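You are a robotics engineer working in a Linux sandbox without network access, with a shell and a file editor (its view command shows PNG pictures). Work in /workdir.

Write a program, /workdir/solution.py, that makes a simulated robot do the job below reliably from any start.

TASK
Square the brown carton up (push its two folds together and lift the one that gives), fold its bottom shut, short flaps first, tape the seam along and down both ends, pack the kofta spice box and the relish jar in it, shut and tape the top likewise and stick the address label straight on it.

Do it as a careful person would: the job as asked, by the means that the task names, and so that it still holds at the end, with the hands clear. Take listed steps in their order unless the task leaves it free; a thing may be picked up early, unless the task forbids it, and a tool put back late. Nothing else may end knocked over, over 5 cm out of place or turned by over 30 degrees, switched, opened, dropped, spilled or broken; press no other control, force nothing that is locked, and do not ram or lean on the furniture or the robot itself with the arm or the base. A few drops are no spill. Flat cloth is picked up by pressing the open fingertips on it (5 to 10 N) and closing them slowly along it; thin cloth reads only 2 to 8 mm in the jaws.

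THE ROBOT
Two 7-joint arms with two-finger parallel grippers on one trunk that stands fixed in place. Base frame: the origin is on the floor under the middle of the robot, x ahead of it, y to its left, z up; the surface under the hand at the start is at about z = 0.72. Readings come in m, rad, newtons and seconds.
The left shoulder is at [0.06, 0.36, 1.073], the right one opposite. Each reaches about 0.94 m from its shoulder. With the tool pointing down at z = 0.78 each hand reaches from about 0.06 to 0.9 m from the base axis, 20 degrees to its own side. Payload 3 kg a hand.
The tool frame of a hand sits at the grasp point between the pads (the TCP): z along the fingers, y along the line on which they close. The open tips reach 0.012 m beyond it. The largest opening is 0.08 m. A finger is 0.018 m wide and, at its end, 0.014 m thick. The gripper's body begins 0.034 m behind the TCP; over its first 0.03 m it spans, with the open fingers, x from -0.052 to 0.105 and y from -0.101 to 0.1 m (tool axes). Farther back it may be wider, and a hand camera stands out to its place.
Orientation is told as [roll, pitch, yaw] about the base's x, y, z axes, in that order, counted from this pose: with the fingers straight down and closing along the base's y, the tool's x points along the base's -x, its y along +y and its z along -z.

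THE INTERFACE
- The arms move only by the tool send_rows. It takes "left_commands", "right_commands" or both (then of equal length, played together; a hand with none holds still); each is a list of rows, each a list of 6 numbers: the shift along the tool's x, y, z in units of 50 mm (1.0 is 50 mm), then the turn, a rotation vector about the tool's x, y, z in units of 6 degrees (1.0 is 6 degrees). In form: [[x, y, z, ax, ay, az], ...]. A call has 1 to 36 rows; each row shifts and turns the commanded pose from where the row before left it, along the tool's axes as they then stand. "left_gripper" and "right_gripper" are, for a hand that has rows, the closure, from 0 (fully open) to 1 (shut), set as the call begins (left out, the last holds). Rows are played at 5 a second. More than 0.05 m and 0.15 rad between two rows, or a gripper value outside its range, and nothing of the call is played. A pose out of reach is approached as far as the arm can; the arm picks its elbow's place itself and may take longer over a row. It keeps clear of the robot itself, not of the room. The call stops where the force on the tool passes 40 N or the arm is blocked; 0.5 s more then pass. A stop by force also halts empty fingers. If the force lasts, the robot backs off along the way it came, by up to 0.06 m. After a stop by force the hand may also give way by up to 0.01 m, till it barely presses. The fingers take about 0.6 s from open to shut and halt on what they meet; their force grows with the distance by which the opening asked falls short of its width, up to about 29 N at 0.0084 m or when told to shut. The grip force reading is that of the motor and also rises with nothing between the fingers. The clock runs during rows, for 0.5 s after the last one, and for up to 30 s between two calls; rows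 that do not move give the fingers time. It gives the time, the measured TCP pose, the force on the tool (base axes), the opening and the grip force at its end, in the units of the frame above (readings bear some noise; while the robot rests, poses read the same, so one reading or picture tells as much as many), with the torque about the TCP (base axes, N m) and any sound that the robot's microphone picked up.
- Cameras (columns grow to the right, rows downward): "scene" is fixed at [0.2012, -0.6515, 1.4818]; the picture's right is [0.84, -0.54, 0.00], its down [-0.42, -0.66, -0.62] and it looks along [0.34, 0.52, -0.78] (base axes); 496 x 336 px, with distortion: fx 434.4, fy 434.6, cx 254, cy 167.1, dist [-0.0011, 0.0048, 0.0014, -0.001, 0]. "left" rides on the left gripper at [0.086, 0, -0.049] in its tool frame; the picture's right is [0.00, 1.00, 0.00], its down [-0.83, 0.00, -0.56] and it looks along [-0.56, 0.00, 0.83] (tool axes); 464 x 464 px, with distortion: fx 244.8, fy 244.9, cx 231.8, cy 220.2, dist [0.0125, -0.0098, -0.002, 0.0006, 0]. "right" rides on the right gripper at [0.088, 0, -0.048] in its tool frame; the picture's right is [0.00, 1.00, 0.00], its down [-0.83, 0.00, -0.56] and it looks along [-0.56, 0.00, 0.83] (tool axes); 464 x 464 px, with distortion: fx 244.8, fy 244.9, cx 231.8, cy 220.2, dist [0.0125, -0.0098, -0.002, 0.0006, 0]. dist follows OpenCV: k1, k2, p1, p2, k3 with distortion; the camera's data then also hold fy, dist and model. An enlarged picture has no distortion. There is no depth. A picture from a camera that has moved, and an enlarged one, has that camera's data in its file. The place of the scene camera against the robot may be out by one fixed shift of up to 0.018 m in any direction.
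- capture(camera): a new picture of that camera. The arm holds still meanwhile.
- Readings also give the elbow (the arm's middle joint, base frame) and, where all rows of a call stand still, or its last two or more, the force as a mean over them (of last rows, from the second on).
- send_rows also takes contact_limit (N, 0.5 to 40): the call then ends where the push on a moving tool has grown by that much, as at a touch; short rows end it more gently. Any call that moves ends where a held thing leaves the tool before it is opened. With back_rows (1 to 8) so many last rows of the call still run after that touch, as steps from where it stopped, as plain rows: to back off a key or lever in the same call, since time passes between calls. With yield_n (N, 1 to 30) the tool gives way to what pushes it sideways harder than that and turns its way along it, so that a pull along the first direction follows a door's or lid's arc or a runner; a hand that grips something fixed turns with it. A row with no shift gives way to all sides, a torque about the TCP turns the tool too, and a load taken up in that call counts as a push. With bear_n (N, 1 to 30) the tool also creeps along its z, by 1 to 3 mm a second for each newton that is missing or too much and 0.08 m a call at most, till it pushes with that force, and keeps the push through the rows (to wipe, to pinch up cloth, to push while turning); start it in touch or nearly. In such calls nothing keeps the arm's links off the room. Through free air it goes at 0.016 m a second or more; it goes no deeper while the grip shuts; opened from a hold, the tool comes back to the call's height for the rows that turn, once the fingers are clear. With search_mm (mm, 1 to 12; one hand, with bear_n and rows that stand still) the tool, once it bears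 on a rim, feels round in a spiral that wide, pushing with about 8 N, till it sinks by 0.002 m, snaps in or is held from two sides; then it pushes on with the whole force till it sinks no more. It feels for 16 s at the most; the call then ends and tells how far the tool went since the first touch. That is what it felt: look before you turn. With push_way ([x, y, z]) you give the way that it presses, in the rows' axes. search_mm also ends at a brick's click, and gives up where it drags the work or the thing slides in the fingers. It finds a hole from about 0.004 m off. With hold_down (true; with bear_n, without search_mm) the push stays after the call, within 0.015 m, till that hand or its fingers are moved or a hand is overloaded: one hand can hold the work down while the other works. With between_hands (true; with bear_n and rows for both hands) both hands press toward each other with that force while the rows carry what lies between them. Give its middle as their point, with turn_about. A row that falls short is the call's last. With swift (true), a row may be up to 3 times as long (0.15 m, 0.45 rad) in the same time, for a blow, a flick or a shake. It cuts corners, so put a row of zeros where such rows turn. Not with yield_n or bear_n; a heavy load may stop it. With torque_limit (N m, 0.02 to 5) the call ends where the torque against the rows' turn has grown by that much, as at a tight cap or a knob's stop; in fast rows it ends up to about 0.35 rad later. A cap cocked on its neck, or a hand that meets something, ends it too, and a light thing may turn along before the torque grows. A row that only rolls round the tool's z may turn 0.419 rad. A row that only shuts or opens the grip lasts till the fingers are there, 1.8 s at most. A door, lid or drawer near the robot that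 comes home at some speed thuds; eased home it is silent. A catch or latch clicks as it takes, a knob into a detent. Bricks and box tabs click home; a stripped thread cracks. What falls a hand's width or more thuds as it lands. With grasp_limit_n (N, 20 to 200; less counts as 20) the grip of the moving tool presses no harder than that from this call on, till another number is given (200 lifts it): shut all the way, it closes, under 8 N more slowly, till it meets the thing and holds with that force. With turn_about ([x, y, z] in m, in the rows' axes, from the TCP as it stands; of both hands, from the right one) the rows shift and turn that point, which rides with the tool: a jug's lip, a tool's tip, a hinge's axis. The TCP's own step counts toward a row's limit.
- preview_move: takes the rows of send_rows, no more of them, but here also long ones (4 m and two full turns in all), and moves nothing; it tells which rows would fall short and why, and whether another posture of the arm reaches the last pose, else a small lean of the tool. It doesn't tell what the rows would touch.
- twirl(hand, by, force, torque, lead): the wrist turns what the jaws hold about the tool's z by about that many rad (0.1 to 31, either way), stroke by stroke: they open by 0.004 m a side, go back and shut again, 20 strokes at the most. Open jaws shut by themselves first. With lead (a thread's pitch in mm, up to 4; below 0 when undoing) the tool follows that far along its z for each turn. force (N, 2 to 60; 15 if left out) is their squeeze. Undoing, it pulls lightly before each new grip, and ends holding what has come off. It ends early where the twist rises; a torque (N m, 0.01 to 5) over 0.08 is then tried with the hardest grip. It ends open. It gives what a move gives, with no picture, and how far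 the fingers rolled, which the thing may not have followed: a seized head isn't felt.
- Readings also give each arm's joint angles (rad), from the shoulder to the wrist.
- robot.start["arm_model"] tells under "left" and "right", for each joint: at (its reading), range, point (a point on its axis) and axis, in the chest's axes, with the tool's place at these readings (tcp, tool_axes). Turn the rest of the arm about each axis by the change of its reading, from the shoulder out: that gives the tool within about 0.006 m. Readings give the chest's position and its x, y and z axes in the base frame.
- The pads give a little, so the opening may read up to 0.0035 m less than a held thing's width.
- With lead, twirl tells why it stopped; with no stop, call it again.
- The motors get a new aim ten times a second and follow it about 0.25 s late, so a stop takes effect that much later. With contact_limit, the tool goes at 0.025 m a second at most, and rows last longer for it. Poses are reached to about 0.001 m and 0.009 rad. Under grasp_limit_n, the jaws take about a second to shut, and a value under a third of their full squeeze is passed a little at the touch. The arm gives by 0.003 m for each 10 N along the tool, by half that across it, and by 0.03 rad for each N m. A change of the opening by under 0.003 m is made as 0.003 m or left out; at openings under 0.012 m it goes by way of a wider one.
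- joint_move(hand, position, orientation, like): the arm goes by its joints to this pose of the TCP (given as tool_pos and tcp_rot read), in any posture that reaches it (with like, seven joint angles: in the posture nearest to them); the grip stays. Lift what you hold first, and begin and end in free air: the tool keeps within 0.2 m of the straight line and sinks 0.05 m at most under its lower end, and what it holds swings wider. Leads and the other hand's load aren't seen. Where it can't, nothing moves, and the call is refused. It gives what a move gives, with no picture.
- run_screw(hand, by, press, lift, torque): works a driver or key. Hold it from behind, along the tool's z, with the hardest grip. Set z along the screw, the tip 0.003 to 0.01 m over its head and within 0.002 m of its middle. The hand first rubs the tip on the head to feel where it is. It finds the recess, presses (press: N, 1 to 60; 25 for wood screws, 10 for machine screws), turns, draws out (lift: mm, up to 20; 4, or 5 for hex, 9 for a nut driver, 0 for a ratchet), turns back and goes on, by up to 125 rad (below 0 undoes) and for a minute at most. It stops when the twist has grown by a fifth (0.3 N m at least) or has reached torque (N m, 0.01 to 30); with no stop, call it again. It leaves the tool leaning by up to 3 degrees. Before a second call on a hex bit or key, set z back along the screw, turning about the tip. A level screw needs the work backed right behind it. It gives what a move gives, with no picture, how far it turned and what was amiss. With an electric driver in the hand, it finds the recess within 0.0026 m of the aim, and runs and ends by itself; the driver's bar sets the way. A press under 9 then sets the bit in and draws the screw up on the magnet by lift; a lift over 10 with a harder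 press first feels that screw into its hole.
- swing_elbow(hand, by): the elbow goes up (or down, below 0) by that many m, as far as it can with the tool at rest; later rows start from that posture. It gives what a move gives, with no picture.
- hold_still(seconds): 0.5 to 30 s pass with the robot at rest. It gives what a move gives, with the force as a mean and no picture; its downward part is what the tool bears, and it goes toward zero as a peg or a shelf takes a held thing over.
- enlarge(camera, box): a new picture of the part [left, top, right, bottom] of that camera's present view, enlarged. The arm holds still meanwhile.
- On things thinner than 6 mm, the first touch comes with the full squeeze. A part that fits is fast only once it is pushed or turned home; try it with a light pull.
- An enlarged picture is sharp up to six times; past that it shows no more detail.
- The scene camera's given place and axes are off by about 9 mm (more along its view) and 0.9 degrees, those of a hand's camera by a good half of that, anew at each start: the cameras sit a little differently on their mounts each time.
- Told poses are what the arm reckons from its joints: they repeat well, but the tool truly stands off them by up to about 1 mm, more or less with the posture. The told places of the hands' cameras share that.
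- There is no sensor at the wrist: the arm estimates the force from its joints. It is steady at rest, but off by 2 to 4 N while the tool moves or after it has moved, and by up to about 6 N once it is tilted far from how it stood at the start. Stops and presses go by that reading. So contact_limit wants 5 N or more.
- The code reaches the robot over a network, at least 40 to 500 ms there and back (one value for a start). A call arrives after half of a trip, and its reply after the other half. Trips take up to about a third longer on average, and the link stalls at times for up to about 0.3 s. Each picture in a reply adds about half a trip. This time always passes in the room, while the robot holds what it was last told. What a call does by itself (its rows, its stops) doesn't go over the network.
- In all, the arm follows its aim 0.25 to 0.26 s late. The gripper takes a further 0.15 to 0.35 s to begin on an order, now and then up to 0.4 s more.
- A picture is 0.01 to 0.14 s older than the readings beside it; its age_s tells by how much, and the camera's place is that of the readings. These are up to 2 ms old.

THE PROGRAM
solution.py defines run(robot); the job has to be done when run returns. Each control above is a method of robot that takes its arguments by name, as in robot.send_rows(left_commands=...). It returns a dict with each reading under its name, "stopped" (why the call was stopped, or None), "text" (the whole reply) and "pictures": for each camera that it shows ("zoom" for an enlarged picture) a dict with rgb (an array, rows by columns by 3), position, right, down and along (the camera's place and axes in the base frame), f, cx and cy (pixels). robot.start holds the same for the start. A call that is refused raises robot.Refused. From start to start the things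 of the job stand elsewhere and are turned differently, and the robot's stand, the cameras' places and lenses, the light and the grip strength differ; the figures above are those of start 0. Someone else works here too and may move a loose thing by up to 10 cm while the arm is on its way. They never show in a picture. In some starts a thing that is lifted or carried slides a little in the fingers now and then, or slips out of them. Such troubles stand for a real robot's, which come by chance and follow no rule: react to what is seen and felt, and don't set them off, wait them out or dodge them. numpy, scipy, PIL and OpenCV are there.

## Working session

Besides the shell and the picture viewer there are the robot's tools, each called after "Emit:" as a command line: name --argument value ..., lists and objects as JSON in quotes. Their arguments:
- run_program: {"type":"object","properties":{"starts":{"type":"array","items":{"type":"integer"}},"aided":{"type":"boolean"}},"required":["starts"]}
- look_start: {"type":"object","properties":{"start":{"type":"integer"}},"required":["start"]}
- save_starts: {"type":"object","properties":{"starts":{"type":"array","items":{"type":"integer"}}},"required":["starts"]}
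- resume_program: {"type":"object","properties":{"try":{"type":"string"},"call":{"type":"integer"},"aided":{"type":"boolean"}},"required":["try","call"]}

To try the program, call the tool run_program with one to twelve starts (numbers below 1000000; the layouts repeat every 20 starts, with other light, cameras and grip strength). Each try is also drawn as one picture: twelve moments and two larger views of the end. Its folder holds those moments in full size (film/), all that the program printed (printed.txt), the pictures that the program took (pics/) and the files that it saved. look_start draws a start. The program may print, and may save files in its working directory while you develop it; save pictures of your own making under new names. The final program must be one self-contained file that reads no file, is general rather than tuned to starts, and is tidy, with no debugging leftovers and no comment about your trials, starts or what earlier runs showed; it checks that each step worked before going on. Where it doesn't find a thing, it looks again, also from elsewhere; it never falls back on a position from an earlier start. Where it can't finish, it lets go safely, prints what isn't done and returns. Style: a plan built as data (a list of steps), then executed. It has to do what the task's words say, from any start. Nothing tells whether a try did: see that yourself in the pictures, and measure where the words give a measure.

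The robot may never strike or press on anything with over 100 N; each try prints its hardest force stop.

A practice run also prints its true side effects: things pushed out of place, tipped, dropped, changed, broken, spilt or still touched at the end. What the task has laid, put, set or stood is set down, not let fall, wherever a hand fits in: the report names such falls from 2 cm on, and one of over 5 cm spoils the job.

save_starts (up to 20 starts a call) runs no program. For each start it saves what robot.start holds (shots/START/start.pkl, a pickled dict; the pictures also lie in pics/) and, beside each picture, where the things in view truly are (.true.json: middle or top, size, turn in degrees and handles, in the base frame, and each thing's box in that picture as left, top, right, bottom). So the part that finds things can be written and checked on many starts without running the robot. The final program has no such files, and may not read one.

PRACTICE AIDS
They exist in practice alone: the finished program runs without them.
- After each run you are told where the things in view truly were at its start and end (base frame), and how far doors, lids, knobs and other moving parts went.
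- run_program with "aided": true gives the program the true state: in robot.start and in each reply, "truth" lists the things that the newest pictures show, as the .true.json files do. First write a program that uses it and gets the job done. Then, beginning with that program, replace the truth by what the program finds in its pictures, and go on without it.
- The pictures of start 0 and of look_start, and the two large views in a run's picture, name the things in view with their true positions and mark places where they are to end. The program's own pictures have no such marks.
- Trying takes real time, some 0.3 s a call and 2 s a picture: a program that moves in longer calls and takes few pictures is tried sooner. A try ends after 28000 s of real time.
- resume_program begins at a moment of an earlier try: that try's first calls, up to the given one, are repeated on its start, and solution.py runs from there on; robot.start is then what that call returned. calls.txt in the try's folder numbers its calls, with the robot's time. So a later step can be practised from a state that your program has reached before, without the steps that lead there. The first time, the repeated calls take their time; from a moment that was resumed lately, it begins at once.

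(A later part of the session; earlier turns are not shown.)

View /tmp/m.png

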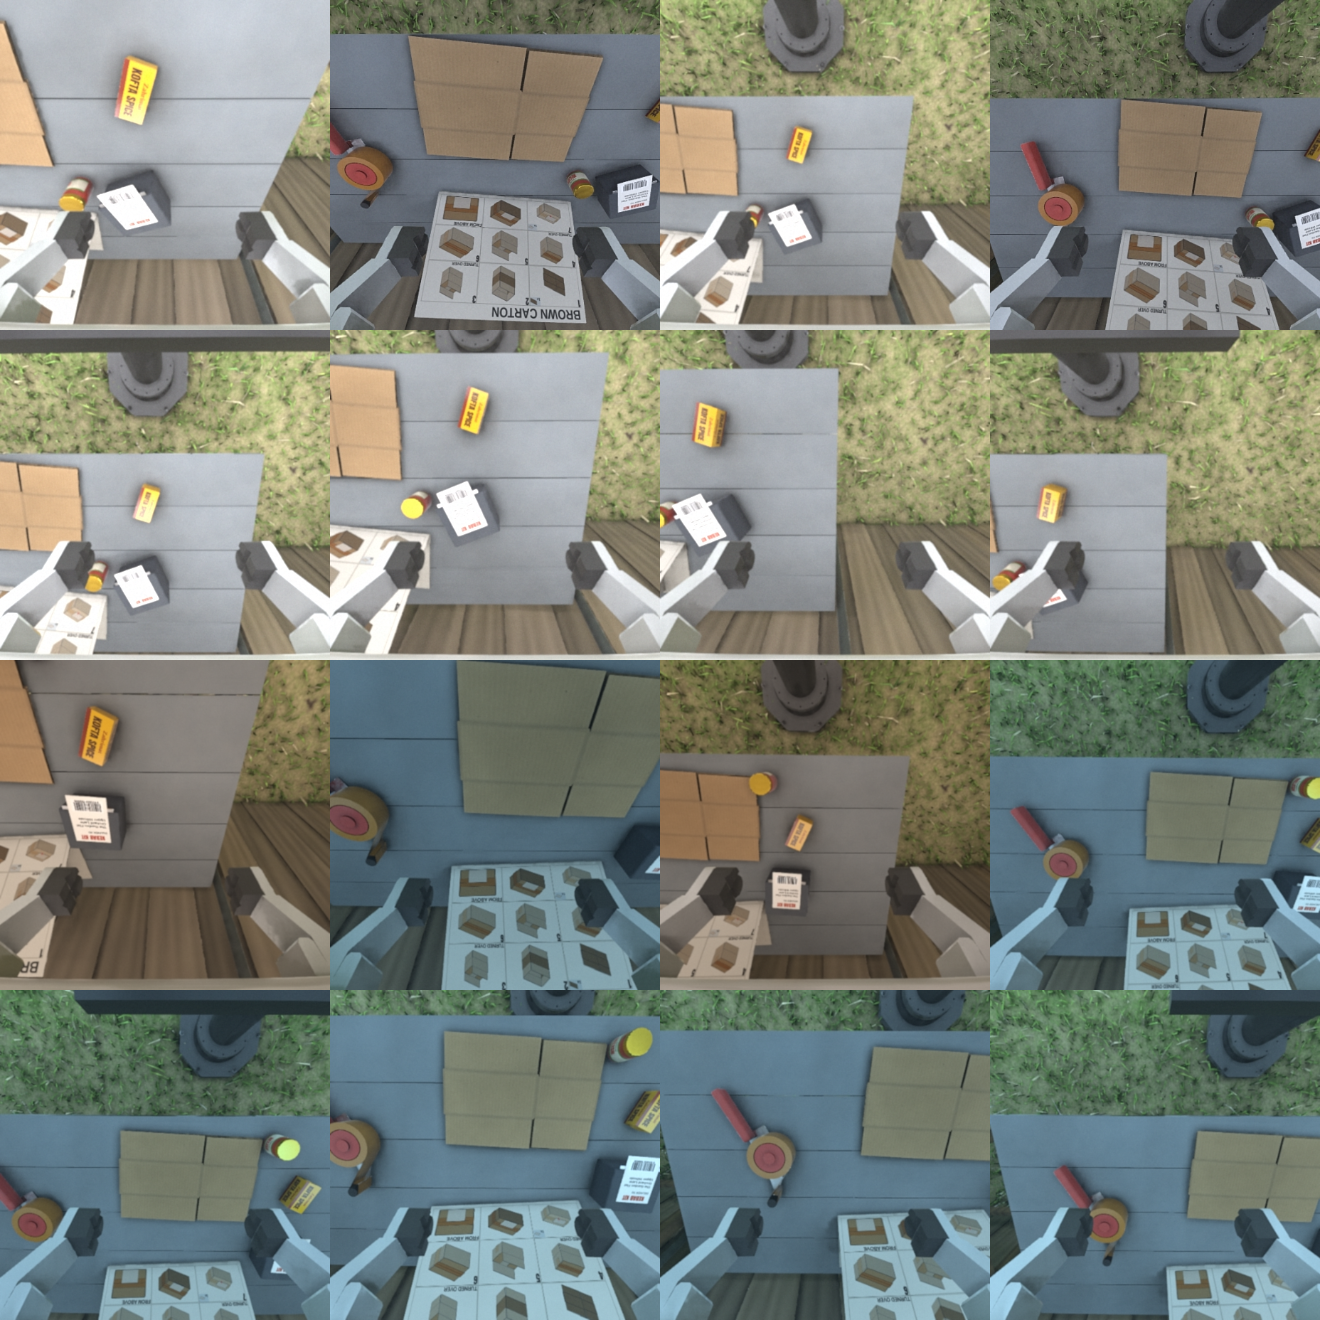

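```bash
cd /workdir/dev; cat src/c_view.py; sed -n 120,254p src/d_things.py
```

```text
# ---------------------------------------------------------------- pictures

class View:
    """An undistorted hand-camera picture, with colours relative to the table's grey."""

    def __init__(self, picture, mount, grey=None):
        self.focal = vec(picture["f"], picture.get("fy", picture["f"]))
        self.middle = vec(picture["cx"], picture["cy"])
        lens = np.array([[self.focal[0], 0, self.middle[0]], [0, self.focal[1], self.middle[1]], [0, 0, 1]])
        rgb = cv2.undistort(np.ascontiguousarray(picture["rgb"]), lens, np.asarray(picture.get("dist", np.zeros(5))))
        self.size = vec(*rgb.shape[1::-1])
        self.told_place = np.asarray(picture["position"], float)
        self.told_axes = np.column_stack([picture["right"], picture["down"], picture["along"]])
        self.mount = mount
        self.grey = self.commonest_grey(rgb) if grey is None else grey
        self.rgb = rgb.astype(np.float32) / self.grey.astype(np.float32)
        r, g, b = np.moveaxis(cv2.GaussianBlur(self.rgb, (0, 0), 0.9) + 0.02, -1, 0)
        self.redness, self.yellowness, self.light = np.log(r / g), np.log(g / b), (r + g + b) / 3
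        self.free = np.ones(r.shape, bool)          # not hidden by the hand or anything in it

    def commonest_grey(self, rgb):
        """The commonest weak colour of middling brightness within the arms' reach on the table's level."""
        area = self.silhouette([quad(vec(0.33, -0.7, TABLE), X * 0.42, Y * 1.08)])
        pixels = cv2.blur(rgb, (5, 5))[::5, ::5][area[::5, ::5]].astype(float) + 1
        pixels = pixels[(np.ptp(pixels, axis=1) < 0.26 * pixels.max(1)) & (np.abs(pixels.mean(1) - 130) < 75)]
        tints = np.log(pixels) @ np.array([[1, 0, 0.05], [-1, 1, 0.05], [0, -1, 0.05]])
        alike = np.abs(tints[:, None] - tints[::10]).max(2) < 0.04
        return np.median(pixels[alike[:, alike.sum(0).argmax()]], axis=0)

    def camera(self, mount=None):
        mount = self.mount if mount is None else mount
        return self.told_place + self.told_axes @ mount[:3], self.told_axes @ Rotation.from_rotvec(mount[3:]).as_matrix()

    def project(self, points, mount=None):
        place, axes = self.camera(mount)
        local = (points - place) @ axes
        return self.middle + self.focal * local[..., :2] / np.maximum(local[..., 2:], 0.01)

    def silhouette(self, faces, grow=0):
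        mask = np.zeros(self.size[::-1].astype(int), np.uint8)
        for face in faces:
            if ((face - self.told_place) @ self.told_axes[:, 2]).min() > 0.015:
                cv2.fillConvexPoly(mask, np.rint(self.project(face) * 16).astype(np.int32), 1, shift=4)
        if grow:
            mask = (cv2.dilate if grow > 0 else cv2.erode)(mask, np.ones((2 * abs(grow) + 1,) * 2, np.uint8))
        return mask > 0

    def hide(self, blocks):
        self.free &= ~self.silhouette([face for block in blocks for face in block.faces()], 3)

    def sample(self, image, points):
        """The image's values at points in space; NaN where the view doesn't show them."""
        pixels = np.clip(self.project(points), -9, 9999).astype(np.float32)
        shown = np.where(self.free, image, np.nan).astype(np.float32)
        return cv2.remap(shown, pixels[..., 0], pixels[..., 1], cv2.INTER_LINEAR, borderValue=np.nan)

    def share(self, mask, faces):
        """The part of the faces' picture that the mask covers."""
        region = self.silhouette(faces) & self.free
        return mask[region].mean() if region.sum() > 12 else np.nan

    @property
    def neutral(self):
        return (np.abs(self.redness) < 0.08) & (np.abs(self.yellowness) < 0.11)

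    @property
    def table(self):
        return self.neutral & (self.light > 0.6) & (self.light < 1.3)

    @property
    def card(self):
        return (self.redness > 0.11) & (self.redness < 0.31) & (self.yellowness > 0.14) & (self.yellowness < 0.46)

    @property
    def brown(self):
        return (self.redness > 0.1) & (self.redness < 0.65) & (self.yellowness > 0.12)

    @property
    def yellow(self):
        glare = (self.light > 1.4) & (self.yellowness > 0.33)
        return (self.redness > -0.05) & (self.redness < 0.55) & ((self.yellowness > 0.56) & (self.light > 0.75) | glare)

    @property
    def red(self):
        return (self.redness > 0.42) & (self.yellowness < 0.45 * self.redness)

    @property
    def white(self):
        return (self.light > 1.5) & (np.abs(self.redness) < 0.15) & (np.abs(self.yellowness) < 0.2)

    @property
    def pale(self):
        return (self.light > 1.22) & (np.abs(self.redness) < 0.13) & (np.abs(self.yellowness) < 0.22)

    @property
    def warm(self):
        return (self.redness > 0.09) & (self.redness + self.yellowness > 0.18)

    @property
    def level(self):
        return np.log(self.rgb[..., 0] + 0.05)

    @property
    def ribbed(self):
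        """How much the picture looks like the cut edge of corrugated card."""
        detail = np.abs(cv2.GaussianBlur(self.level, (0, 0), 0.7) - cv2.GaussianBlur(self.level, (0, 0), 2.5))
        return np.clip(cv2.GaussianBlur(detail * self.brown, (0, 0), 1.5) / 0.12, 0, 1)

    @property
    def warmth(self):
        return self.rgb[..., 0] - self.rgb[..., 2]


class Outline(NamedTuple):
    """How a thing stands out: its faces from its parameters, and (signal, inside, outside) from a view."""
    faces: Callable
    contrast: Callable


class EdgeMatch:
    """Points on an outline's silhouette, each paired with the nearest fitting edge in one view."""

    def __init__(self, view, outline, values, reach):
        self.view, self.outline = view, outline
        faces = outline.faces(values)
        covered = view.silhouette(faces)
        ends, parts, normals, first = [], [], [], 0
        for face in faces:
            corners = view.project(face)
            for k, corner in enumerate(corners):
                step = corners[(k + 1) % len(face)] - corner
                length = np.linalg.norm(step)
                if 1.5 < length < 1500:
                    normal = vec(step[1], -step[0]) / length
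                    normal *= np.sign(normal @ (corner - corners.mean(0)))
                    count = max(1, int(length / 5))
                    parts += list((np.arange(count) + 0.5) / count)
                    ends += [(first + k, first + (k + 1) % len(face))] * count
                    normals += [normal] * count
            first += len(face)
        self.ends, self.parts = np.array(ends, int).reshape(-1, 2), np.array(parts)[:, None]
        self.normals = np.array(normals).reshape(-1, 2)
        self.targets = view.project(self.points(faces))
        self.keep((self.targets > 4).all(1) & (self.targets < view.size - 5).all(1))
        self.keep(~self.look(covered, vec(1.8))[:, 0] & ~self.look(covered, vec(4))[:, 0]
                  & self.look(view.free, vec(-3, 3)).all(1))
        self.expected = len(self.parts)

        signal, inside, outside = outline.contrast(view)
        steps = np.arange(-reach - 1, reach + 1.1, 0.5)
        fall = -gaussian_filter1d(self.look(signal, steps), 1.6, axis=1, order=1, mode="nearest")
        fits = self.look(inside & view.free, steps - 2.5) & self.look(outside & view.free, steps + 2.5)
        fits &= (fall > np.roll(fall, 1, 1)) & (fall >= np.roll(fall, -1, 1)) & (np.abs(steps) <= reach) & (fall > 0.008)
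        best = np.clip(np.argmax(fits * fall / (1 + np.abs(steps) / reach), axis=1), 1, len(steps) - 2)
        before, peak, after = (fall[np.arange(len(best)), best + k] for k in (-1, 0, 1))
        offsets = steps[best] + 0.25 * (after - before) / np.maximum(2 * peak - before - after, 1e-9)
        self.targets = self.targets + self.normals * offsets[:, None]
        self.keep(fits.any(1))

    def keep(self, chosen):
        self.ends, self.parts, self.normals, self.targets = (
            a[chosen] for a in (self.ends, self.parts, self.normals, self.targets))

    def look(self, image, steps):
        pixels = self.targets[:, None] + self.normals[:, None] * steps[None, :, None]
        return map_coordinates(image, [pixels[..., 1], pixels[..., 0]], order=int(image.dtype != bool), mode="nearest")

    def points(self, faces):
        corners = np.concatenate(faces)
        return corners[self.ends[:, 0]] * (1 - self.parts) + corners[self.ends[:, 1]] * self.parts

    def misses(self, faces, mount=None):
        return ((self.view.project(self.points(faces), mount) - self.targets) * self.normals).sum(1)


def fit_outline(views, outline, guess, spread, reaches=(12, 7, 4, 2.5, 2.5)):
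    """Parameters that lay the outline on the views' edges, and the part of it that found its edge."""
    guess, spread = np.asarray(guess, float), np.asarray(spread, float)
    steps = np.zeros(len(guess))
    for reach in reaches:
        matches = [EdgeMatch(view, outline, guess + steps * spread, reach) for view in views]

        def misses(s):
            faces = outline.faces(guess + s * spread)
            return np.concatenate([match.misses(faces) for match in matches] + [s])
        result = least_squares(misses, steps, loss="cauchy", f_scale=reach / 4, max_nfev=8)
        steps = result.x
    found = (np.abs(result.fun[:-len(steps)]) < 1.2).sum()
    return guess + steps * spread, found / max(20, sum(match.expected for match in matches))


def fit_mount(views, things):
    """The camera's offset on its mount (shift, turn) that makes its views of the things agree."""
    spread = np.concatenate([vec(0.005, 0.005, 0.005, 0.008, 0.008, 0.008)] + [vec(0.05, 0.05, 20)] * len(things))
    guess = np.concatenate([views[0].mount] + [place for _, place in things])
    steps = np.zeros(len(guess))
    for reach in (12, 8, 5, 3, 2.5):
        values = guess + steps * spread
        for view in views:
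            view.mount = values[:6]
        matches = [[EdgeMatch(view, outline, place, reach) for view in views]
                   for (outline, _), place in zip(things, values[6:].reshape(-1, 3))]

        def misses(s):
            mount, places = np.split(guess + s * spread, [6])
            shapes = [outline.faces(place) for (outline, _), place in zip(things, places.reshape(-1, 3))]
            return np.concatenate([m.misses(faces, mount) for row, faces in zip(matches, shapes) for m in row] + [s])
        steps = least_squares(misses, steps, loss="cauchy", f_scale=reach / 4, max_nfev=8).x
    for view in views:
        view.mount = (guess + steps * spread)[:6]
    return views[0].mount


class Chart:
    """A grid over a level area, to lay views on."""

    def __init__(self, xs, ys, cell):
        self.cell = cell
        self.grid = np.stack(np.meshgrid(np.arange(*xs, cell), np.arange(*ys, cell), [0.0], indexing="ij"), -1)[:, :, 0]

    def mean(self, views, colour, z):
        """How much of the colour the views show on the level z; NaN where none shows it."""
        layers = np.array([view.sample(colour(view), self.grid + Z * z) for view in views])
        count = np.isfinite(layers).sum(0)
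        return np.where(count > 0, np.nansum(layers, 0) / np.maximum(count, 1), np.nan)

    def best_place(self, chart, faces, yaws, rim=0.008):
        """The place where the flat shape is best filled and least surrounded by the charted colour."""
        half = int((max(np.abs(face[:, :2]).max() for face in faces(Place(0, 0))) * 1.5 + rim) / self.cell)
        chart = np.nan_to_num(chart.astype(np.float32), nan=0.25)
        best = (-np.inf, None)
        for yaw in yaws:
            shape = np.zeros((2 * half + 1,) * 2, np.uint8)
            for face in faces(Place(0, 0, yaw)):
                cv2.fillConvexPoly(shape, np.rint((face[:, 1::-1] / self.cell + half) * 16).astype(np.int32), 1, shift=4)
            ring = cv2.dilate(shape, np.ones((3, 3), np.uint8), iterations=int(np.ceil(rim / self.cell))) - shape
            score = cv2.filter2D(chart, -1, (shape / shape.sum() - 0.7 * ring / ring.sum()).astype(np.float32),
                                 borderType=cv2.BORDER_REPLICATE)
            top = np.unravel_index(score.argmax(), score.shape)
            if score[top] > best[0]:
                best = (score[top], Place(*self.grid[top][:2], yaw))
        return best[1], best[0]


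def filled(mask, size):
    return cv2.morphologyEx(mask.astype(np.uint8), cv2.MORPH_CLOSE, np.ones((size, size), np.uint8)) > 0


LYING = Outline(lying_faces, card_contrast)
LABEL = Outline(label_faces, lambda v: (v.rgb.min(2), v.white, ~v.white))
JAR = Outline(lid_faces, lambda v: (v.rgb[..., 1] - v.rgb[..., 2], v.yellow, v.free))
BOX = Outline(lambda values: block_faces("box", Place(*values)), lambda v: (v.warmth, v.warm, v.neutral))
GUN = Outline(gun_faces, lambda v: (v.rgb[..., 0] - 2 * v.rgb[..., 1] + 0.8 * v.rgb[..., 2], v.red, ~v.red))


class Looks(NamedTuple):
    """How to search for a thing: its shape and colour, the level that shows it, the yaws it may have."""
    faces: Callable
    colour: Callable
    z: float
    yaws: range
    least_score: float
    outline: Outline = None


LOOKS = {
    "carton": Looks(lying_faces, lambda v: v.card, TABLE + 0.008, range(-140, -39, 4), 0.5, LYING),
    "label": Looks(label_faces, lambda v: filled(v.white, 7), LABEL_Z, range(-60, 61, 6), 0.45, LABEL),
    "leaflet": Looks(leaflet_faces, lambda v: filled(v.pale & v.free, 25), TABLE + 0.01, range(-24, 25, 2), 0.3),
    "jar": Looks(lid_faces, lambda v: v.yellow, TABLE + JAR_HEIGHT - 0.003, range(1), 0.45, JAR),
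    "box": Looks(BOX.faces, lambda v: filled(v.warm, 7), TABLE + 0.03, range(0, 180, 10), 0.45, BOX),
    "gun": Looks(GUN.faces, lambda v: v.red, TABLE + 0.05, range(-180, 180, 5), 0.45, GUN),
}


def find(name, views, near=None, others=(), roughly=False):
    """The thing's place in the views, leaving the faces of other things aside; None if it isn't there."""
    looks = LOOKS[name]
    large = name in ("carton", "leaflet")
    span = 0.42 if large or name == "gun" else 0.2
    xs, ys = ((0.15, 1.05), (-0.95, 0.65)) if near is None else np.add.outer(near[:2], (-span, span))
    chart = Chart(xs, ys, 0.006 if large else 0.003)
    colour = chart.mean(views, lambda v: looks.colour(v) & ~v.silhouette(others, 1), looks.z)
    for _ in range(4):
        place, score = chart.best_place(colour, looks.faces, looks.yaws)
        if score < looks.least_score:
            break
        if roughly or looks.outline is None:
            return place
        values, found = fit_outline(views, looks.outline, place, (0.02, 0.02, 10), (7, 4, 2.5, 2.5))
        if found > 0.4:
            return Place(*values)
        colour[np.hypot(chart.grid[..., 0] - place.x, chart.grid[..., 1] - place.y) < 0.035] = 0
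    return None


def fit_standing(views, rim, guess, shear, flaps):
    """Place, wall angle and upper flap angles of the standing carton, and how well they fit the views."""
    outline = Outline(lambda values: standing_faces(values, rim), card_contrast)
    gains = [view.free * (2.0 * view.brown - 1) for view in views]
    ribs, levels = [view.ribbed for view in views], [view.level for view in views]

    def refined(values, *reaches):
        return fit_outline(views, outline, values, (0.02, 0.02, 8, 8 if shear < 85 else 1.5, 3, 3, 3, 3), reaches)

    def evidence(values, k):
        """How well the carton fills the brown in the views, and how much flap k's edge looks like a cut through the flutes."""
        faces = outline.faces(values)
        inner, outer = faces[6 * k + 2], faces[6 * k + 5]
        along = np.arange(0, np.linalg.norm(inner[3] - inner[2]), 0.0025)
        edge = ((inner[2] + outer[2]) / 2 + unit(inner[3] - inner[2]) * along[:, None])[None]
        total = 0.0
        for view, gain, rib, level in zip(views, gains, ribs, levels):
            slopes = np.nan_to_num(np.clip(np.gradient(view.sample(level, edge)[0]), -0.15, 0.15))
            flutes = abs((slopes * np.exp(2j * np.pi * along / FLUTE_PITCH)).mean())
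            total += gain[view.silhouette(faces)].sum() / 4000 + np.nan_to_num(view.sample(rib, edge)).mean() + 10 * flutes
        return total

    values = vec(*guess, shear, *flaps)
    for reaches in ((20, 12, 7, 4), (7, 4)):
        values, _ = refined(values, *reaches)
        for k in range(0 if flaps is SHUT else 4):
            values = max((np.where(np.arange(8) == 4 + k, angle, values) for angle in range(-70, 93, 2)),
                         key=partial(evidence, k=k))
    return refined(values, 5, 3, 2.5)


def tape_shows(views, carton, rim):
    """Whether tape, which has another hue than the card, lies all along the seam and down both ends."""
    def contrast(view, line):
        tape, card = ([np.nanmean(view.sample(hue, np.array([line + carton.across * a for a in offsets])), 0)
                       for hue in (view.redness, view.yellowness)] for offsets in ((-0.01, 0.01), (-0.05, 0.05)))
        return np.hypot(*np.nan_to_num(np.subtract(tape, card)))

    seam = np.linspace(carton.at(-0.1, 0, rim), carton.at(0.1, 0, rim), 40)
    ends = [np.linspace(carton.at(end * END, 0, rim - 0.008), carton.at(end * END, 0, rim - 0.035), 10) for end in (1, -1)]
    stretches = [np.max([contrast(view, seam) for view in views], 0), *map(contrast, views, ends)]
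    return all((stretch > 0.04).mean() > 0.85 for stretch in stretches)


def handle_in(view):
    """The width of the gun's handle and the row where it ends, in a picture from the hand that holds it."""
    red = (view.redness > 0.22) & (view.yellowness < 0.45 * view.redness)
    _, parts = cv2.connectedComponents(cv2.morphologyEx(red.astype(np.uint8), cv2.MORPH_OPEN, np.ones((5, 5), np.uint8)))
    column = int(view.middle[0])
    level = view.level[340:-4, column - 12:column + 12].mean(1)
    return vec(((parts == parts[100, column]) & red)[20:60].sum(1).mean(),
               340 + np.argmin(gaussian_filter1d(level, 1.2, order=1, mode="nearest")))


def interior(views, carton):
    """The inside of the upright carton, as each view shows it."""
    points = placed(Chart((-0.1, 0.1), (-0.07, 0.07), 0.002).grid, carton) + Z * (TABLE + 0.045)
    return np.log(np.array([[view.sample(channel, points) for channel in np.moveaxis(view.rgb, -1, 0)] for view in views]) + 0.05)


def changed_area(before, after):
    change = np.abs(np.nan_to_num(after - before)).max(1) > 0.33
    return max(cv2.erode(part.astype(np.uint8), np.ones((4, 4), np.uint8)).sum() for part in change) * 0.002 ** 2


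def find_table(views):
    """The table's front left corner, with `along` pointing away from the front edge."""
    chart = Chart((0.2, 0.8), (-0.7, 0.75), 0.004)
    grey = chart.mean(views, lambda v: v.table, TABLE)
    points, grey = chart.grid[np.isfinite(grey)], grey[np.isfinite(grey)]

    def sharpest_rise(positions, values):
        bins = ((positions - positions.min()) / chart.cell).astype(int)
        profile = np.bincount(bins, values) / np.maximum(np.bincount(bins), 20)
        rise = gaussian_filter1d(profile, 2, order=1, mode="nearest") * (np.cumsum(profile) < 8)
        return rise.max(), positions.min() + chart.cell * (rise.argmax() + 0.5)

    (_, front), yaw = max((sharpest_rise(points @ heading(yaw), grey), yaw) for yaw in np.arange(-12, 12.1, 0.5))
    strip = np.abs(points @ heading(yaw) - front - 0.16) < 0.14
    _, left = sharpest_rise(points[strip] @ heading(yaw - 90), grey[strip])
    return Place(*(heading(yaw) * front + heading(yaw - 90) * left)[:2], yaw)
```

```bash
cd /workdir/dev; cat src/c_view.py; wc -l src/*
```

```text
# ---------------------------------------------------------------- pictures

class View:
    """An undistorted hand-camera picture, with colours relative to the table's grey."""

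    def __init__(self, picture, mount, grey=None):
        self.focal = vec(picture["f"], picture.get("fy", picture["f"]))
        self.middle = vec(picture["cx"], picture["cy"])
        lens = np.array([[self.focal[0], 0, self.middle[0]], [0, self.focal[1], self.middle[1]], [0, 0, 1]])
        rgb = cv2.undistort(np.ascontiguousarray(picture["rgb"]), lens, np.asarray(picture.get("dist", np.zeros(5))))
        self.size = vec(*rgb.shape[1::-1])
        self.told_place = np.asarray(picture["position"], float)
        self.told_axes = np.column_stack([picture["right"], picture["down"], picture["along"]])
        self.mount = mount
        self.grey = self.commonest_grey(rgb) if grey is None else grey
        self.rgb = rgb.astype(np.float32) / self.grey.astype(np.float32)
        r, g, b = np.moveaxis(cv2.GaussianBlur(self.rgb, (0, 0), 0.9) + 0.02, -1, 0)
        self.redness, self.yellowness, self.light = np.log(r / g), np.log(g / b), (r + g + b) / 3
        self.free = np.ones(r.shape, bool)          # not hidden by the hand or anything in it

    def commonest_grey(self, rgb):
        """The commonest weak colour of middling brightness within the arms' reach on the table's level."""
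        area = self.silhouette([quad(vec(0.33, -0.7, TABLE), X * 0.42, Y * 1.08)])
        pixels = cv2.blur(rgb, (5, 5))[::5, ::5][area[::5, ::5]].astype(float) + 1
        pixels = pixels[(np.ptp(pixels, axis=1) < 0.26 * pixels.max(1)) & (np.abs(pixels.mean(1) - 130) < 75)]
        tints = np.log(pixels) @ np.array([[1, 0, 0.05], [-1, 1, 0.05], [0, -1, 0.05]])
        alike = np.abs(tints[:, None] - tints[::10]).max(2) < 0.04
        return np.median(pixels[alike[:, alike.sum(0).argmax()]], axis=0)

    def camera(self, mount=None):
        mount = self.mount if mount is None else mount
        return self.told_place + self.told_axes @ mount[:3], self.told_axes @ Rotation.from_rotvec(mount[3:]).as_matrix()

    def project(self, points, mount=None):
        place, axes = self.camera(mount)
        local = (points - place) @ axes
        return self.middle + self.focal * local[..., :2] / np.maximum(local[..., 2:], 0.01)

    def silhouette(self, faces, grow=0):
        mask = np.zeros(self.size[::-1].astype(int), np.uint8)
        for face in faces:
            if ((face - self.told_place) @ self.told_axes[:, 2]).min() > 0.015:
                cv2.fillConvexPoly(mask, np.rint(self.project(face) * 16).astype(np.int32), 1, shift=4)
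        if grow:
            mask = (cv2.dilate if grow > 0 else cv2.erode)(mask, np.ones((2 * abs(grow) + 1,) * 2, np.uint8))
        return mask > 0

    def hide(self, blocks):
        self.free &= ~self.silhouette([face for block in blocks for face in block.faces()], 3)

    def sample(self, image, points):
        """The image's values at points in space; NaN where the view doesn't show them."""
        pixels = np.clip(self.project(points), -9, 9999).astype(np.float32)
        shown = np.where(self.free, image, np.nan).astype(np.float32)
        return cv2.remap(shown, pixels[..., 0], pixels[..., 1], cv2.INTER_LINEAR, borderValue=np.nan)

    def share(self, mask, faces):
        """The part of the faces' picture that the mask covers."""
        region = self.silhouette(faces) & self.free
        return mask[region].mean() if region.sum() > 12 else np.nan

    @property
    def neutral(self):
        return (np.abs(self.redness) < 0.08) & (np.abs(self.yellowness) < 0.11)

    @property
    def table(self):
        return self.neutral & (self.light > 0.6) & (self.light < 1.3)

    @property
    def card(self):
        return (self.redness > 0.11) & (self.redness < 0.31) & (self.yellowness > 0.14) & (self.yellowness < 0.46)

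    @property
    def brown(self):
        return (self.redness > 0.1) & (self.redness < 0.65) & (self.yellowness > 0.12)

    @property
    def yellow(self):
        glare = (self.light > 1.4) & (self.yellowness > 0.33)
        return (self.redness > -0.05) & (self.redness < 0.55) & ((self.yellowness > 0.56) & (self.light > 0.75) | glare)

    @property
    def red(self):
        return (self.redness > 0.42) & (self.yellowness < 0.45 * self.redness)

    @property
    def white(self):
        return (self.light > 1.5) & (np.abs(self.redness) < 0.15) & (np.abs(self.yellowness) < 0.2)

    @property
    def pale(self):
        return (self.light > 1.22) & (np.abs(self.redness) < 0.13) & (np.abs(self.yellowness) < 0.22)

    @property
    def warm(self):
        return (self.redness > 0.09) & (self.redness + self.yellowness > 0.18)

    @property
    def level(self):
        return np.log(self.rgb[..., 0] + 0.05)

    @property
    def ribbed(self):
        """How much the picture looks like the cut edge of corrugated card."""
        detail = np.abs(cv2.GaussianBlur(self.level, (0, 0), 0.7) - cv2.GaussianBlur(self.level, (0, 0), 2.5))
        return np.clip(cv2.GaussianBlur(detail * self.brown, (0, 0), 1.5) / 0.12, 0, 1)

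    @property
    def warmth(self):
        return self.rgb[..., 0] - self.rgb[..., 2]


class Outline(NamedTuple):
    """How a thing stands out: its faces from its parameters, and (signal, inside, outside) from a view."""
    faces: Callable
    contrast: Callable


class EdgeMatch:
    """Points on an outline's silhouette, each paired with the nearest fitting edge in one view."""

    def __init__(self, view, outline, values, reach):
        self.view, self.outline = view, outline
        faces = outline.faces(values)
        covered = view.silhouette(faces)
        ends, parts, normals, first = [], [], [], 0
        for face in faces:
            corners = view.project(face)
            for k, corner in enumerate(corners):
                step = corners[(k + 1) % len(face)] - corner
                length = np.linalg.norm(step)
                if 1.5 < length < 1500:
                    normal = vec(step[1], -step[0]) / length
                    normal *= np.sign(normal @ (corner - corners.mean(0)))
                    count = max(1, int(length / 5))
                    parts += list((np.arange(count) + 0.5) / count)
                    ends += [(first + k, first + (k + 1) % len(face))] * count
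                    normals += [normal] * count
            first += len(face)
        self.ends, self.parts = np.array(ends, int).reshape(-1, 2), np.array(parts)[:, None]
        self.normals = np.array(normals).reshape(-1, 2)
        self.targets = view.project(self.points(faces))
        self.keep((self.targets > 4).all(1) & (self.targets < view.size - 5).all(1))
        self.keep(~self.look(covered, vec(1.8))[:, 0] & ~self.look(covered, vec(4))[:, 0]
                  & self.look(view.free, vec(-3, 3)).all(1))
        self.expected = len(self.parts)

        signal, inside, outside = outline.contrast(view)
        steps = np.arange(-reach - 1, reach + 1.1, 0.5)
        fall = -gaussian_filter1d(self.look(signal, steps), 1.6, axis=1, order=1, mode="nearest")
        fits = self.look(inside & view.free, steps - 2.5) & self.look(outside & view.free, steps + 2.5)
        fits &= (fall > np.roll(fall, 1, 1)) & (fall >= np.roll(fall, -1, 1)) & (np.abs(steps) <= reach) & (fall > 0.008)
        best = np.clip(np.argmax(fits * fall / (1 + np.abs(steps) / reach), axis=1), 1, len(steps) - 2)
        before, peak, after = (fall[np.arange(len(best)), best + k] for k in (-1, 0, 1))
        offsets = steps[best] + 0.25 * (after - before) / np.maximum(2 * peak - before - after, 1e-9)
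        self.targets = self.targets + self.normals * offsets[:, None]
        self.keep(fits.any(1))

    def keep(self, chosen):
        self.ends, self.parts, self.normals, self.targets = (
            a[chosen] for a in (self.ends, self.parts, self.normals, self.targets))

    def look(self, image, steps):
        pixels = self.targets[:, None] + self.normals[:, None] * steps[None, :, None]
        return map_coordinates(image, [pixels[..., 1], pixels[..., 0]], order=int(image.dtype != bool), mode="nearest")

    def points(self, faces):
        corners = np.concatenate(faces)
        return corners[self.ends[:, 0]] * (1 - self.parts) + corners[self.ends[:, 1]] * self.parts

    def misses(self, faces, mount=None):
        return ((self.view.project(self.points(faces), mount) - self.targets) * self.normals).sum(1)


def fit_outline(views, outline, guess, spread, reaches=(12, 7, 4, 2.5, 2.5)):
    """Parameters that lay the outline on the views' edges, and the part of it that found its edge."""
    guess, spread = np.asarray(guess, float), np.asarray(spread, float)
    steps = np.zeros(len(guess))
    for reach in reaches:
        matches = [EdgeMatch(view, outline, guess + steps * spread, reach) for view in views]

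        def misses(s):
            faces = outline.faces(guess + s * spread)
            return np.concatenate([match.misses(faces) for match in matches] + [s])
        result = least_squares(misses, steps, loss="cauchy", f_scale=reach / 4, max_nfev=8)
        steps = result.x
    found = (np.abs(result.fun[:-len(steps)]) < 1.2).sum()
    return guess + steps * spread, found / max(20, sum(match.expected for match in matches))


def fit_mount(views, things):
    """The camera's offset on its mount (shift, turn) that makes its views of the things agree."""
    spread = np.concatenate([vec(0.005, 0.005, 0.005, 0.008, 0.008, 0.008)] + [vec(0.05, 0.05, 20)] * len(things))
    guess = np.concatenate([views[0].mount] + [place for _, place in things])
    steps = np.zeros(len(guess))
    for reach in (12, 8, 5, 3, 2.5):
        values = guess + steps * spread
        for view in views:
            view.mount = values[:6]
        matches = [[EdgeMatch(view, outline, place, reach) for view in views]
                   for (outline, _), place in zip(things, values[6:].reshape(-1, 3))]

        def misses(s):
            mount, places = np.split(guess + s * spread, [6])
            shapes = [outline.faces(place) for (outline, _), place in zip(things, places.reshape(-1, 3))]
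            return np.concatenate([m.misses(faces, mount) for row, faces in zip(matches, shapes) for m in row] + [s])
        steps = least_squares(misses, steps, loss="cauchy", f_scale=reach / 4, max_nfev=8).x
    for view in views:
        view.mount = (guess + steps * spread)[:6]
    return views[0].mount


class Chart:
    """A grid over a level area, to lay views on."""

    def __init__(self, xs, ys, cell):
        self.cell = cell
        self.grid = np.stack(np.meshgrid(np.arange(*xs, cell), np.arange(*ys, cell), [0.0], indexing="ij"), -1)[:, :, 0]

    def mean(self, views, colour, z):
        """How much of the colour the views show on the level z; NaN where none shows it."""
        layers = np.array([view.sample(colour(view), self.grid + Z * z) for view in views])
        count = np.isfinite(layers).sum(0)
        return np.where(count > 0, np.nansum(layers, 0) / np.maximum(count, 1), np.nan)

    def best_place(self, chart, faces, yaws, rim=0.008):
        """The place where the flat shape is best filled and least surrounded by the charted colour."""
        half = int((max(np.abs(face[:, :2]).max() for face in faces(Place(0, 0))) * 1.5 + rim) / self.cell)
        chart = np.nan_to_num(chart.astype(np.float32), nan=0.25)
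        best = (-np.inf, None)
        for yaw in yaws:
            shape = np.zeros((2 * half + 1,) * 2, np.uint8)
            for face in faces(Place(0, 0, yaw)):
                cv2.fillConvexPoly(shape, np.rint((face[:, 1::-1] / self.cell + half) * 16).astype(np.int32), 1, shift=4)
            ring = cv2.dilate(shape, np.ones((3, 3), np.uint8), iterations=int(np.ceil(rim / self.cell))) - shape
            score = cv2.filter2D(chart, -1, (shape / shape.sum() - 0.7 * ring / ring.sum()).astype(np.float32),
                                 borderType=cv2.BORDER_REPLICATE)
            top = np.unravel_index(score.argmax(), score.shape)
            if score[top] > best[0]:
                best = (score[top], Place(*self.grid[top][:2], yaw))
        return best[1], best[0]

  200 src/a_geom.py
  244 src/c_view.py
  254 src/d_things.py
  132 src/e_arms.py
  271 src/f_poses.py
  172 src/h_scene.py
  182 src/j_room.py
  134 src/k_erect.py
  160 src/m_close.py
  120 src/p_pack.py
  131 src/y_plan.py
 2000 total
```

```bash
cd /workdir/dev; cat src/d_things.py
```

```text
# ---------------------------------------------------------------- shapes of the things

RIGHT_SIDE, FAR_END, LEFT_SIDE, NEAR_END = range(4)
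LONG, SHORT = (RIGHT_SIDE, LEFT_SIDE), (FAR_END, NEAR_END)
OPEN, SHUT = (0, 0, 0, 0), (90, 90, 90, 90)      # flap angles, in that order
GUN_ROLLER = vec(0.1412, -0.0502, 0)             # gun axes: handle to nose, towards the blade, up when it lies
GUN_ROLL = vec(0.036, 0.009, 0)
GUN_HANDLE = ((-0.153, -0.019), (-0.0282, -0.0062), (-0.015, 0.015))
GUN_Z, ROLLER_RADIUS, HUB_RADIUS, ROLL_HALF = TABLE + 0.029, 0.0123, 0.037, 0.025
LEAFLET_WIDTH, LEAFLET_HEIGHT, LEAFLET_LEAN = 0.42, 0.32, 35


def hand_blocks(pose, opening=0.0, whole=True):
    """The gripper, and with `whole` its camera and wrist too, as boxes."""
    gap = opening / 2
    spans = [((-0.02, 0.02), (-0.102, 0.102), (-0.105 if whole else -0.06, -0.034))]
    for s in (-1, 1):
        spans += [((-0.01, 0.01), sorted((s * gap, s * (gap + 0.015))), (-0.008, TIP)),
                  ((-0.011, 0.011), sorted((s * (gap + 0.002), s * (gap + 0.027))), (-0.036, -0.008))]
    if whole:
        spans += [((-0.052, -0.02), (-0.017, 0.017), (-0.08, -0.045)), ((0.078, 0.115), (-0.016, 0.016), (-0.083, -0.05)),
                  ((0.02, 0.09), (-0.01, 0.01), (-0.13, -0.083)), ((-0.046, 0.046), (-0.046, 0.046), (-0.27, -0.105)),
                  ((-0.03, 0.03), (-0.095, 0.095), (-0.158, -0.105))]
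    return [Block.spanning(pose.p, pose.R, *span) for span in spans]


def tube_faces(origin, along, across, tube, shear, lower, upper):
    """Both faces of the four walls and eight flaps; the origin is the middle of the first wall's inner face."""
    slant = WIDTH * (along * cos(shear) + across * sin(shear))
    start = origin - along * LENGTH / 2
    ring = [start, start + along * LENGTH, start + along * LENGTH + slant, start + slant, start]
    sense = np.cross(along, across)
    faces = []
    for k in range(4):
        span = ring[k + 1] - ring[k]
        way = unit(span)
        out = np.cross(way, sense)
        half = HEIGHT / 2 - SHORT_DROP * (k % 2)
        gap = way * (0.003 if k % 2 else 0.001)
        middle = ring[k] + out * CARD / 2
        for side in (-CARD / 2, CARD / 2):
            faces.append(quad(middle + out * side - tube * half, span, tube * 2 * half))
            for end, angle in ((-tube, lower[k]), (tube, upper[k])):
                normal = out * cos(angle) + end * sin(angle)
                faces.append(quad(middle + end * half + gap + normal * side, span - 2 * gap,
                                  FLAP * (end * cos(angle) - out * sin(angle))))
    return faces


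def lying_faces(values):
    """The carton on a long wall: that wall's place, then how far it is opened."""
    place = Place(*values[:3])
    shear = values[3] if len(values) > 3 else 2.0
    return tube_faces(place.at(z=TABLE + CARD), place.along, Z, place.across, shear, OPEN, OPEN)


def standing_faces(values, rim):
    """The carton with its upper hinges at `rim`: place, angle between the walls, the four upper flaps."""
    place, shear = Place(*values[:3]), values[3]
    origin = place.at(-WIDTH / 2 * cos(shear), -WIDTH / 2 * sin(shear), rim - HEIGHT / 2)
    return tube_faces(origin, place.along, place.across, Z, shear, OPEN if rim == RIM_INVERTED else SHUT, values[4:8])


def label_faces(values, z=LABEL_Z):
    place = Place(*values[:3])
    return [quad(place.at(-LABEL_LENGTH / 2, -LABEL_WIDTH / 2, z), place.along * LABEL_LENGTH, place.across * LABEL_WIDTH)]


def leaflet_faces(place):
    """The leaflet's foot, as it shows on a chart of the table."""
    return [quad(place.at(0, -LEAFLET_WIDTH / 2), place.across * LEAFLET_WIDTH, place.along * 0.04)]


def lid_faces(values):
    return [disc(vec(values[0], values[1], TABLE + JAR_HEIGHT), JAR_RADIUS - 0.001)]


def gun_faces(values):
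    """The gun's red parts: handle and hub."""
    place = Place(*values)
    hub = disc(place.at(*GUN_ROLL[:2], GUN_Z + ROLL_HALF), HUB_RADIUS, 28)
    return Block.spanning(place.at(z=GUN_Z), place.axes, *GUN_HANDLE).faces() + [hub]


def blocks_of(name, place):
    """A thing on the table (of the carton, its flat state) as boxes to keep clear of."""
    if name == "carton":
        return [Block.standing(place, (-0.112, 0.262), (-0.127, 0.127), (0, 0.013))]
    if name == "jar":
        return [Block.standing(place.shifted(0, 0, yaw), (-0.026, 0.026), (-0.014, 0.014), (0, JAR_HEIGHT))
                for yaw in (0, 60, 120)]
    if name == "box":
        return [Block(place.at(z=TABLE + BOX_SIZE[2] / 2), place.axes, BOX_SIZE / 2)]
    if name == "gun":
        roll = place.shifted(*GUN_ROLL[:2])
        handle = Block.standing(place, *GUN_HANDLE[:2], (0, 0.045))
        nose = Block.standing(place, (0.08, 0.155), (-0.063, -0.015), (0, 0.056))
        return [Block.standing(roll.shifted(0, 0, yaw), (-0.054, 0.054), (-0.023, 0.023), (0, 0.058))
                for yaw in (0, 45, 90, 135)] + [handle, nose]
    if name == "label":
        return [Block.standing(place, (-0.033, 0.086), (-0.06, 0.06), (0, 0.075)),
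                Block.standing(place, (-0.057, -0.033), (-0.038, 0.038), (0.06, 0.076))]
    axes = turn(place.across, LEAFLET_LEAN) @ place.axes
    return [Block.spanning(place.at(), axes, (0, 0.05), (-LEAFLET_WIDTH / 2, LEAFLET_WIDTH / 2), (0, LEAFLET_HEIGHT))]


def standing_block(place, rim, splay):
    half = SIDE + FLAP * sin(max(0, splay))
    return Block.standing(place, (-END, END), (-half, half), (0, rim + FLAP - TABLE))


def block_faces(name, place):
    return [face for block in blocks_of(name, place) for face in block.faces()]


def card_contrast(view):
    return view.warmth, view.brown, view.neutral


def filled(mask, size):
    return cv2.morphologyEx(mask.astype(np.uint8), cv2.MORPH_CLOSE, np.ones((size, size), np.uint8)) > 0


LYING = Outline(lying_faces, card_contrast)
LABEL = Outline(label_faces, lambda v: (v.rgb.min(2), v.white, ~v.white))
JAR = Outline(lid_faces, lambda v: (v.rgb[..., 1] - v.rgb[..., 2], v.yellow, v.free))
BOX = Outline(lambda values: block_faces("box", Place(*values)), lambda v: (v.warmth, v.warm, v.neutral))
GUN = Outline(gun_faces, lambda v: (v.rgb[..., 0] - 2 * v.rgb[..., 1] + 0.8 * v.rgb[..., 2], v.red, ~v.red))


class Looks(NamedTuple):
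    """How to search for a thing: its shape and colour, the level that shows it, the yaws it may have."""
    faces: Callable
    colour: Callable
    z: float
    yaws: range
    least_score: float
    outline: Outline = None


LOOKS = {
    "carton": Looks(lying_faces, lambda v: v.card, TABLE + 0.008, range(-140, -39, 4), 0.5, LYING),
    "label": Looks(label_faces, lambda v: filled(v.white, 7), LABEL_Z, range(-60, 61, 6), 0.45, LABEL),
    "leaflet": Looks(leaflet_faces, lambda v: filled(v.pale & v.free, 25), TABLE + 0.01, range(-24, 25, 2), 0.3),
    "jar": Looks(lid_faces, lambda v: v.yellow, TABLE + JAR_HEIGHT - 0.003, range(1), 0.45, JAR),
    "box": Looks(BOX.faces, lambda v: filled(v.warm, 7), TABLE + 0.03, range(0, 180, 10), 0.45, BOX),
    "gun": Looks(GUN.faces, lambda v: v.red, TABLE + 0.05, range(-180, 180, 5), 0.45, GUN),
}


def find(name, views, near=None, others=(), roughly=False):
    """The thing's place in the views, leaving the faces of other things aside; None if it isn't there."""
    looks = LOOKS[name]
    large = name in ("carton", "leaflet")
    span = 0.42 if large or name == "gun" else 0.2
    xs, ys = ((0.15, 1.05), (-0.95, 0.65)) if near is None else np.add.outer(near[:2], (-span, span))
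    chart = Chart(xs, ys, 0.006 if large else 0.003)
    colour = chart.mean(views, lambda v: looks.colour(v) & ~v.silhouette(others, 1), looks.z)
    for _ in range(4):
        place, score = chart.best_place(colour, looks.faces, looks.yaws)
        if score < looks.least_score:
            break
        if roughly or looks.outline is None:
            return place
        values, found = fit_outline(views, looks.outline, place, (0.02, 0.02, 10), (7, 4, 2.5, 2.5))
        if found > 0.4:
            return Place(*values)
        colour[np.hypot(chart.grid[..., 0] - place.x, chart.grid[..., 1] - place.y) < 0.035] = 0
    return None


def fit_standing(views, rim, guess, shear, flaps):
    """Place, wall angle and upper flap angles of the standing carton, and how well they fit the views."""
    outline = Outline(lambda values: standing_faces(values, rim), card_contrast)
    gains = [view.free * (2.0 * view.brown - 1) for view in views]
    ribs, levels = [view.ribbed for view in views], [view.level for view in views]

    def refined(values, *reaches):
        return fit_outline(views, outline, values, (0.02, 0.02, 8, 8 if shear < 85 else 1.5, 3, 3, 3, 3), reaches)

    def evidence(values, k):
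        """How well the carton fills the brown in the views, and how much flap k's edge looks like a cut through the flutes."""
        faces = outline.faces(values)
        inner, outer = faces[6 * k + 2], faces[6 * k + 5]
        along = np.arange(0, np.linalg.norm(inner[3] - inner[2]), 0.0025)
        edge = ((inner[2] + outer[2]) / 2 + unit(inner[3] - inner[2]) * along[:, None])[None]
        total = 0.0
        for view, gain, rib, level in zip(views, gains, ribs, levels):
            slopes = np.nan_to_num(np.clip(np.gradient(view.sample(level, edge)[0]), -0.15, 0.15))
            flutes = abs((slopes * np.exp(2j * np.pi * along / FLUTE_PITCH)).mean())
            total += gain[view.silhouette(faces)].sum() / 4000 + np.nan_to_num(view.sample(rib, edge)).mean() + 10 * flutes
        return total

    values = vec(*guess, shear, *flaps)
    for reaches in ((20, 12, 7, 4), (7, 4)):
        values, _ = refined(values, *reaches)
        for k in range(0 if flaps is SHUT else 4):
            values = max((np.where(np.arange(8) == 4 + k, angle, values) for angle in range(-70, 93, 2)),
                         key=partial(evidence, k=k))
    return refined(values, 5, 3, 2.5)


def tape_shows(views, carton, rim):
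    """Whether tape, which has another hue than the card, lies all along the seam and down both ends."""
    def contrast(view, line):
        tape, card = ([np.nanmean(view.sample(hue, np.array([line + carton.across * a for a in offsets])), 0)
                       for hue in (view.redness, view.yellowness)] for offsets in ((-0.01, 0.01), (-0.05, 0.05)))
        return np.hypot(*np.nan_to_num(np.subtract(tape, card)))

    seam = np.linspace(carton.at(-0.1, 0, rim), carton.at(0.1, 0, rim), 40)
    ends = [np.linspace(carton.at(end * END, 0, rim - 0.008), carton.at(end * END, 0, rim - 0.035), 10) for end in (1, -1)]
    stretches = [np.max([contrast(view, seam) for view in views], 0), *map(contrast, views, ends)]
    return all((stretch > 0.04).mean() > 0.85 for stretch in stretches)


def handle_in(view):
    """The width of the gun's handle and the row where it ends, in a picture from the hand that holds it."""
    red = (view.redness > 0.22) & (view.yellowness < 0.45 * view.redness)
    _, parts = cv2.connectedComponents(cv2.morphologyEx(red.astype(np.uint8), cv2.MORPH_OPEN, np.ones((5, 5), np.uint8)))
    column = int(view.middle[0])
    level = view.level[340:-4, column - 12:column + 12].mean(1)
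    return vec(((parts == parts[100, column]) & red)[20:60].sum(1).mean(),
               340 + np.argmin(gaussian_filter1d(level, 1.2, order=1, mode="nearest")))


def interior(views, carton):
    """The inside of the upright carton, as each view shows it."""
    points = placed(Chart((-0.1, 0.1), (-0.07, 0.07), 0.002).grid, carton) + Z * (TABLE + 0.045)
    return np.log(np.array([[view.sample(channel, points) for channel in np.moveaxis(view.rgb, -1, 0)] for view in views]) + 0.05)


def changed_area(before, after):
    change = np.abs(np.nan_to_num(after - before)).max(1) > 0.33
    return max(cv2.erode(part.astype(np.uint8), np.ones((4, 4), np.uint8)).sum() for part in change) * 0.002 ** 2


def find_table(views):
    """The table's front left corner, with `along` pointing away from the front edge."""
    chart = Chart((0.2, 0.8), (-0.7, 0.75), 0.004)
    grey = chart.mean(views, lambda v: v.table, TABLE)
    points, grey = chart.grid[np.isfinite(grey)], grey[np.isfinite(grey)]

    def sharpest_rise(positions, values):
        bins = ((positions - positions.min()) / chart.cell).astype(int)
        profile = np.bincount(bins, values) / np.maximum(np.bincount(bins), 20)
        rise = gaussian_filter1d(profile, 2, order=1, mode="nearest") * (np.cumsum(profile) < 8)
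        return rise.max(), positions.min() + chart.cell * (rise.argmax() + 0.5)

    (_, front), yaw = max((sharpest_rise(points @ heading(yaw), grey), yaw) for yaw in np.arange(-12, 12.1, 0.5))
    strip = np.abs(points @ heading(yaw) - front - 0.16) < 0.14
    _, left = sharpest_rise(points[strip] @ heading(yaw - 90), grey[strip])
    return Place(*(heading(yaw) * front + heading(yaw - 90) * left)[:2], yaw)
```

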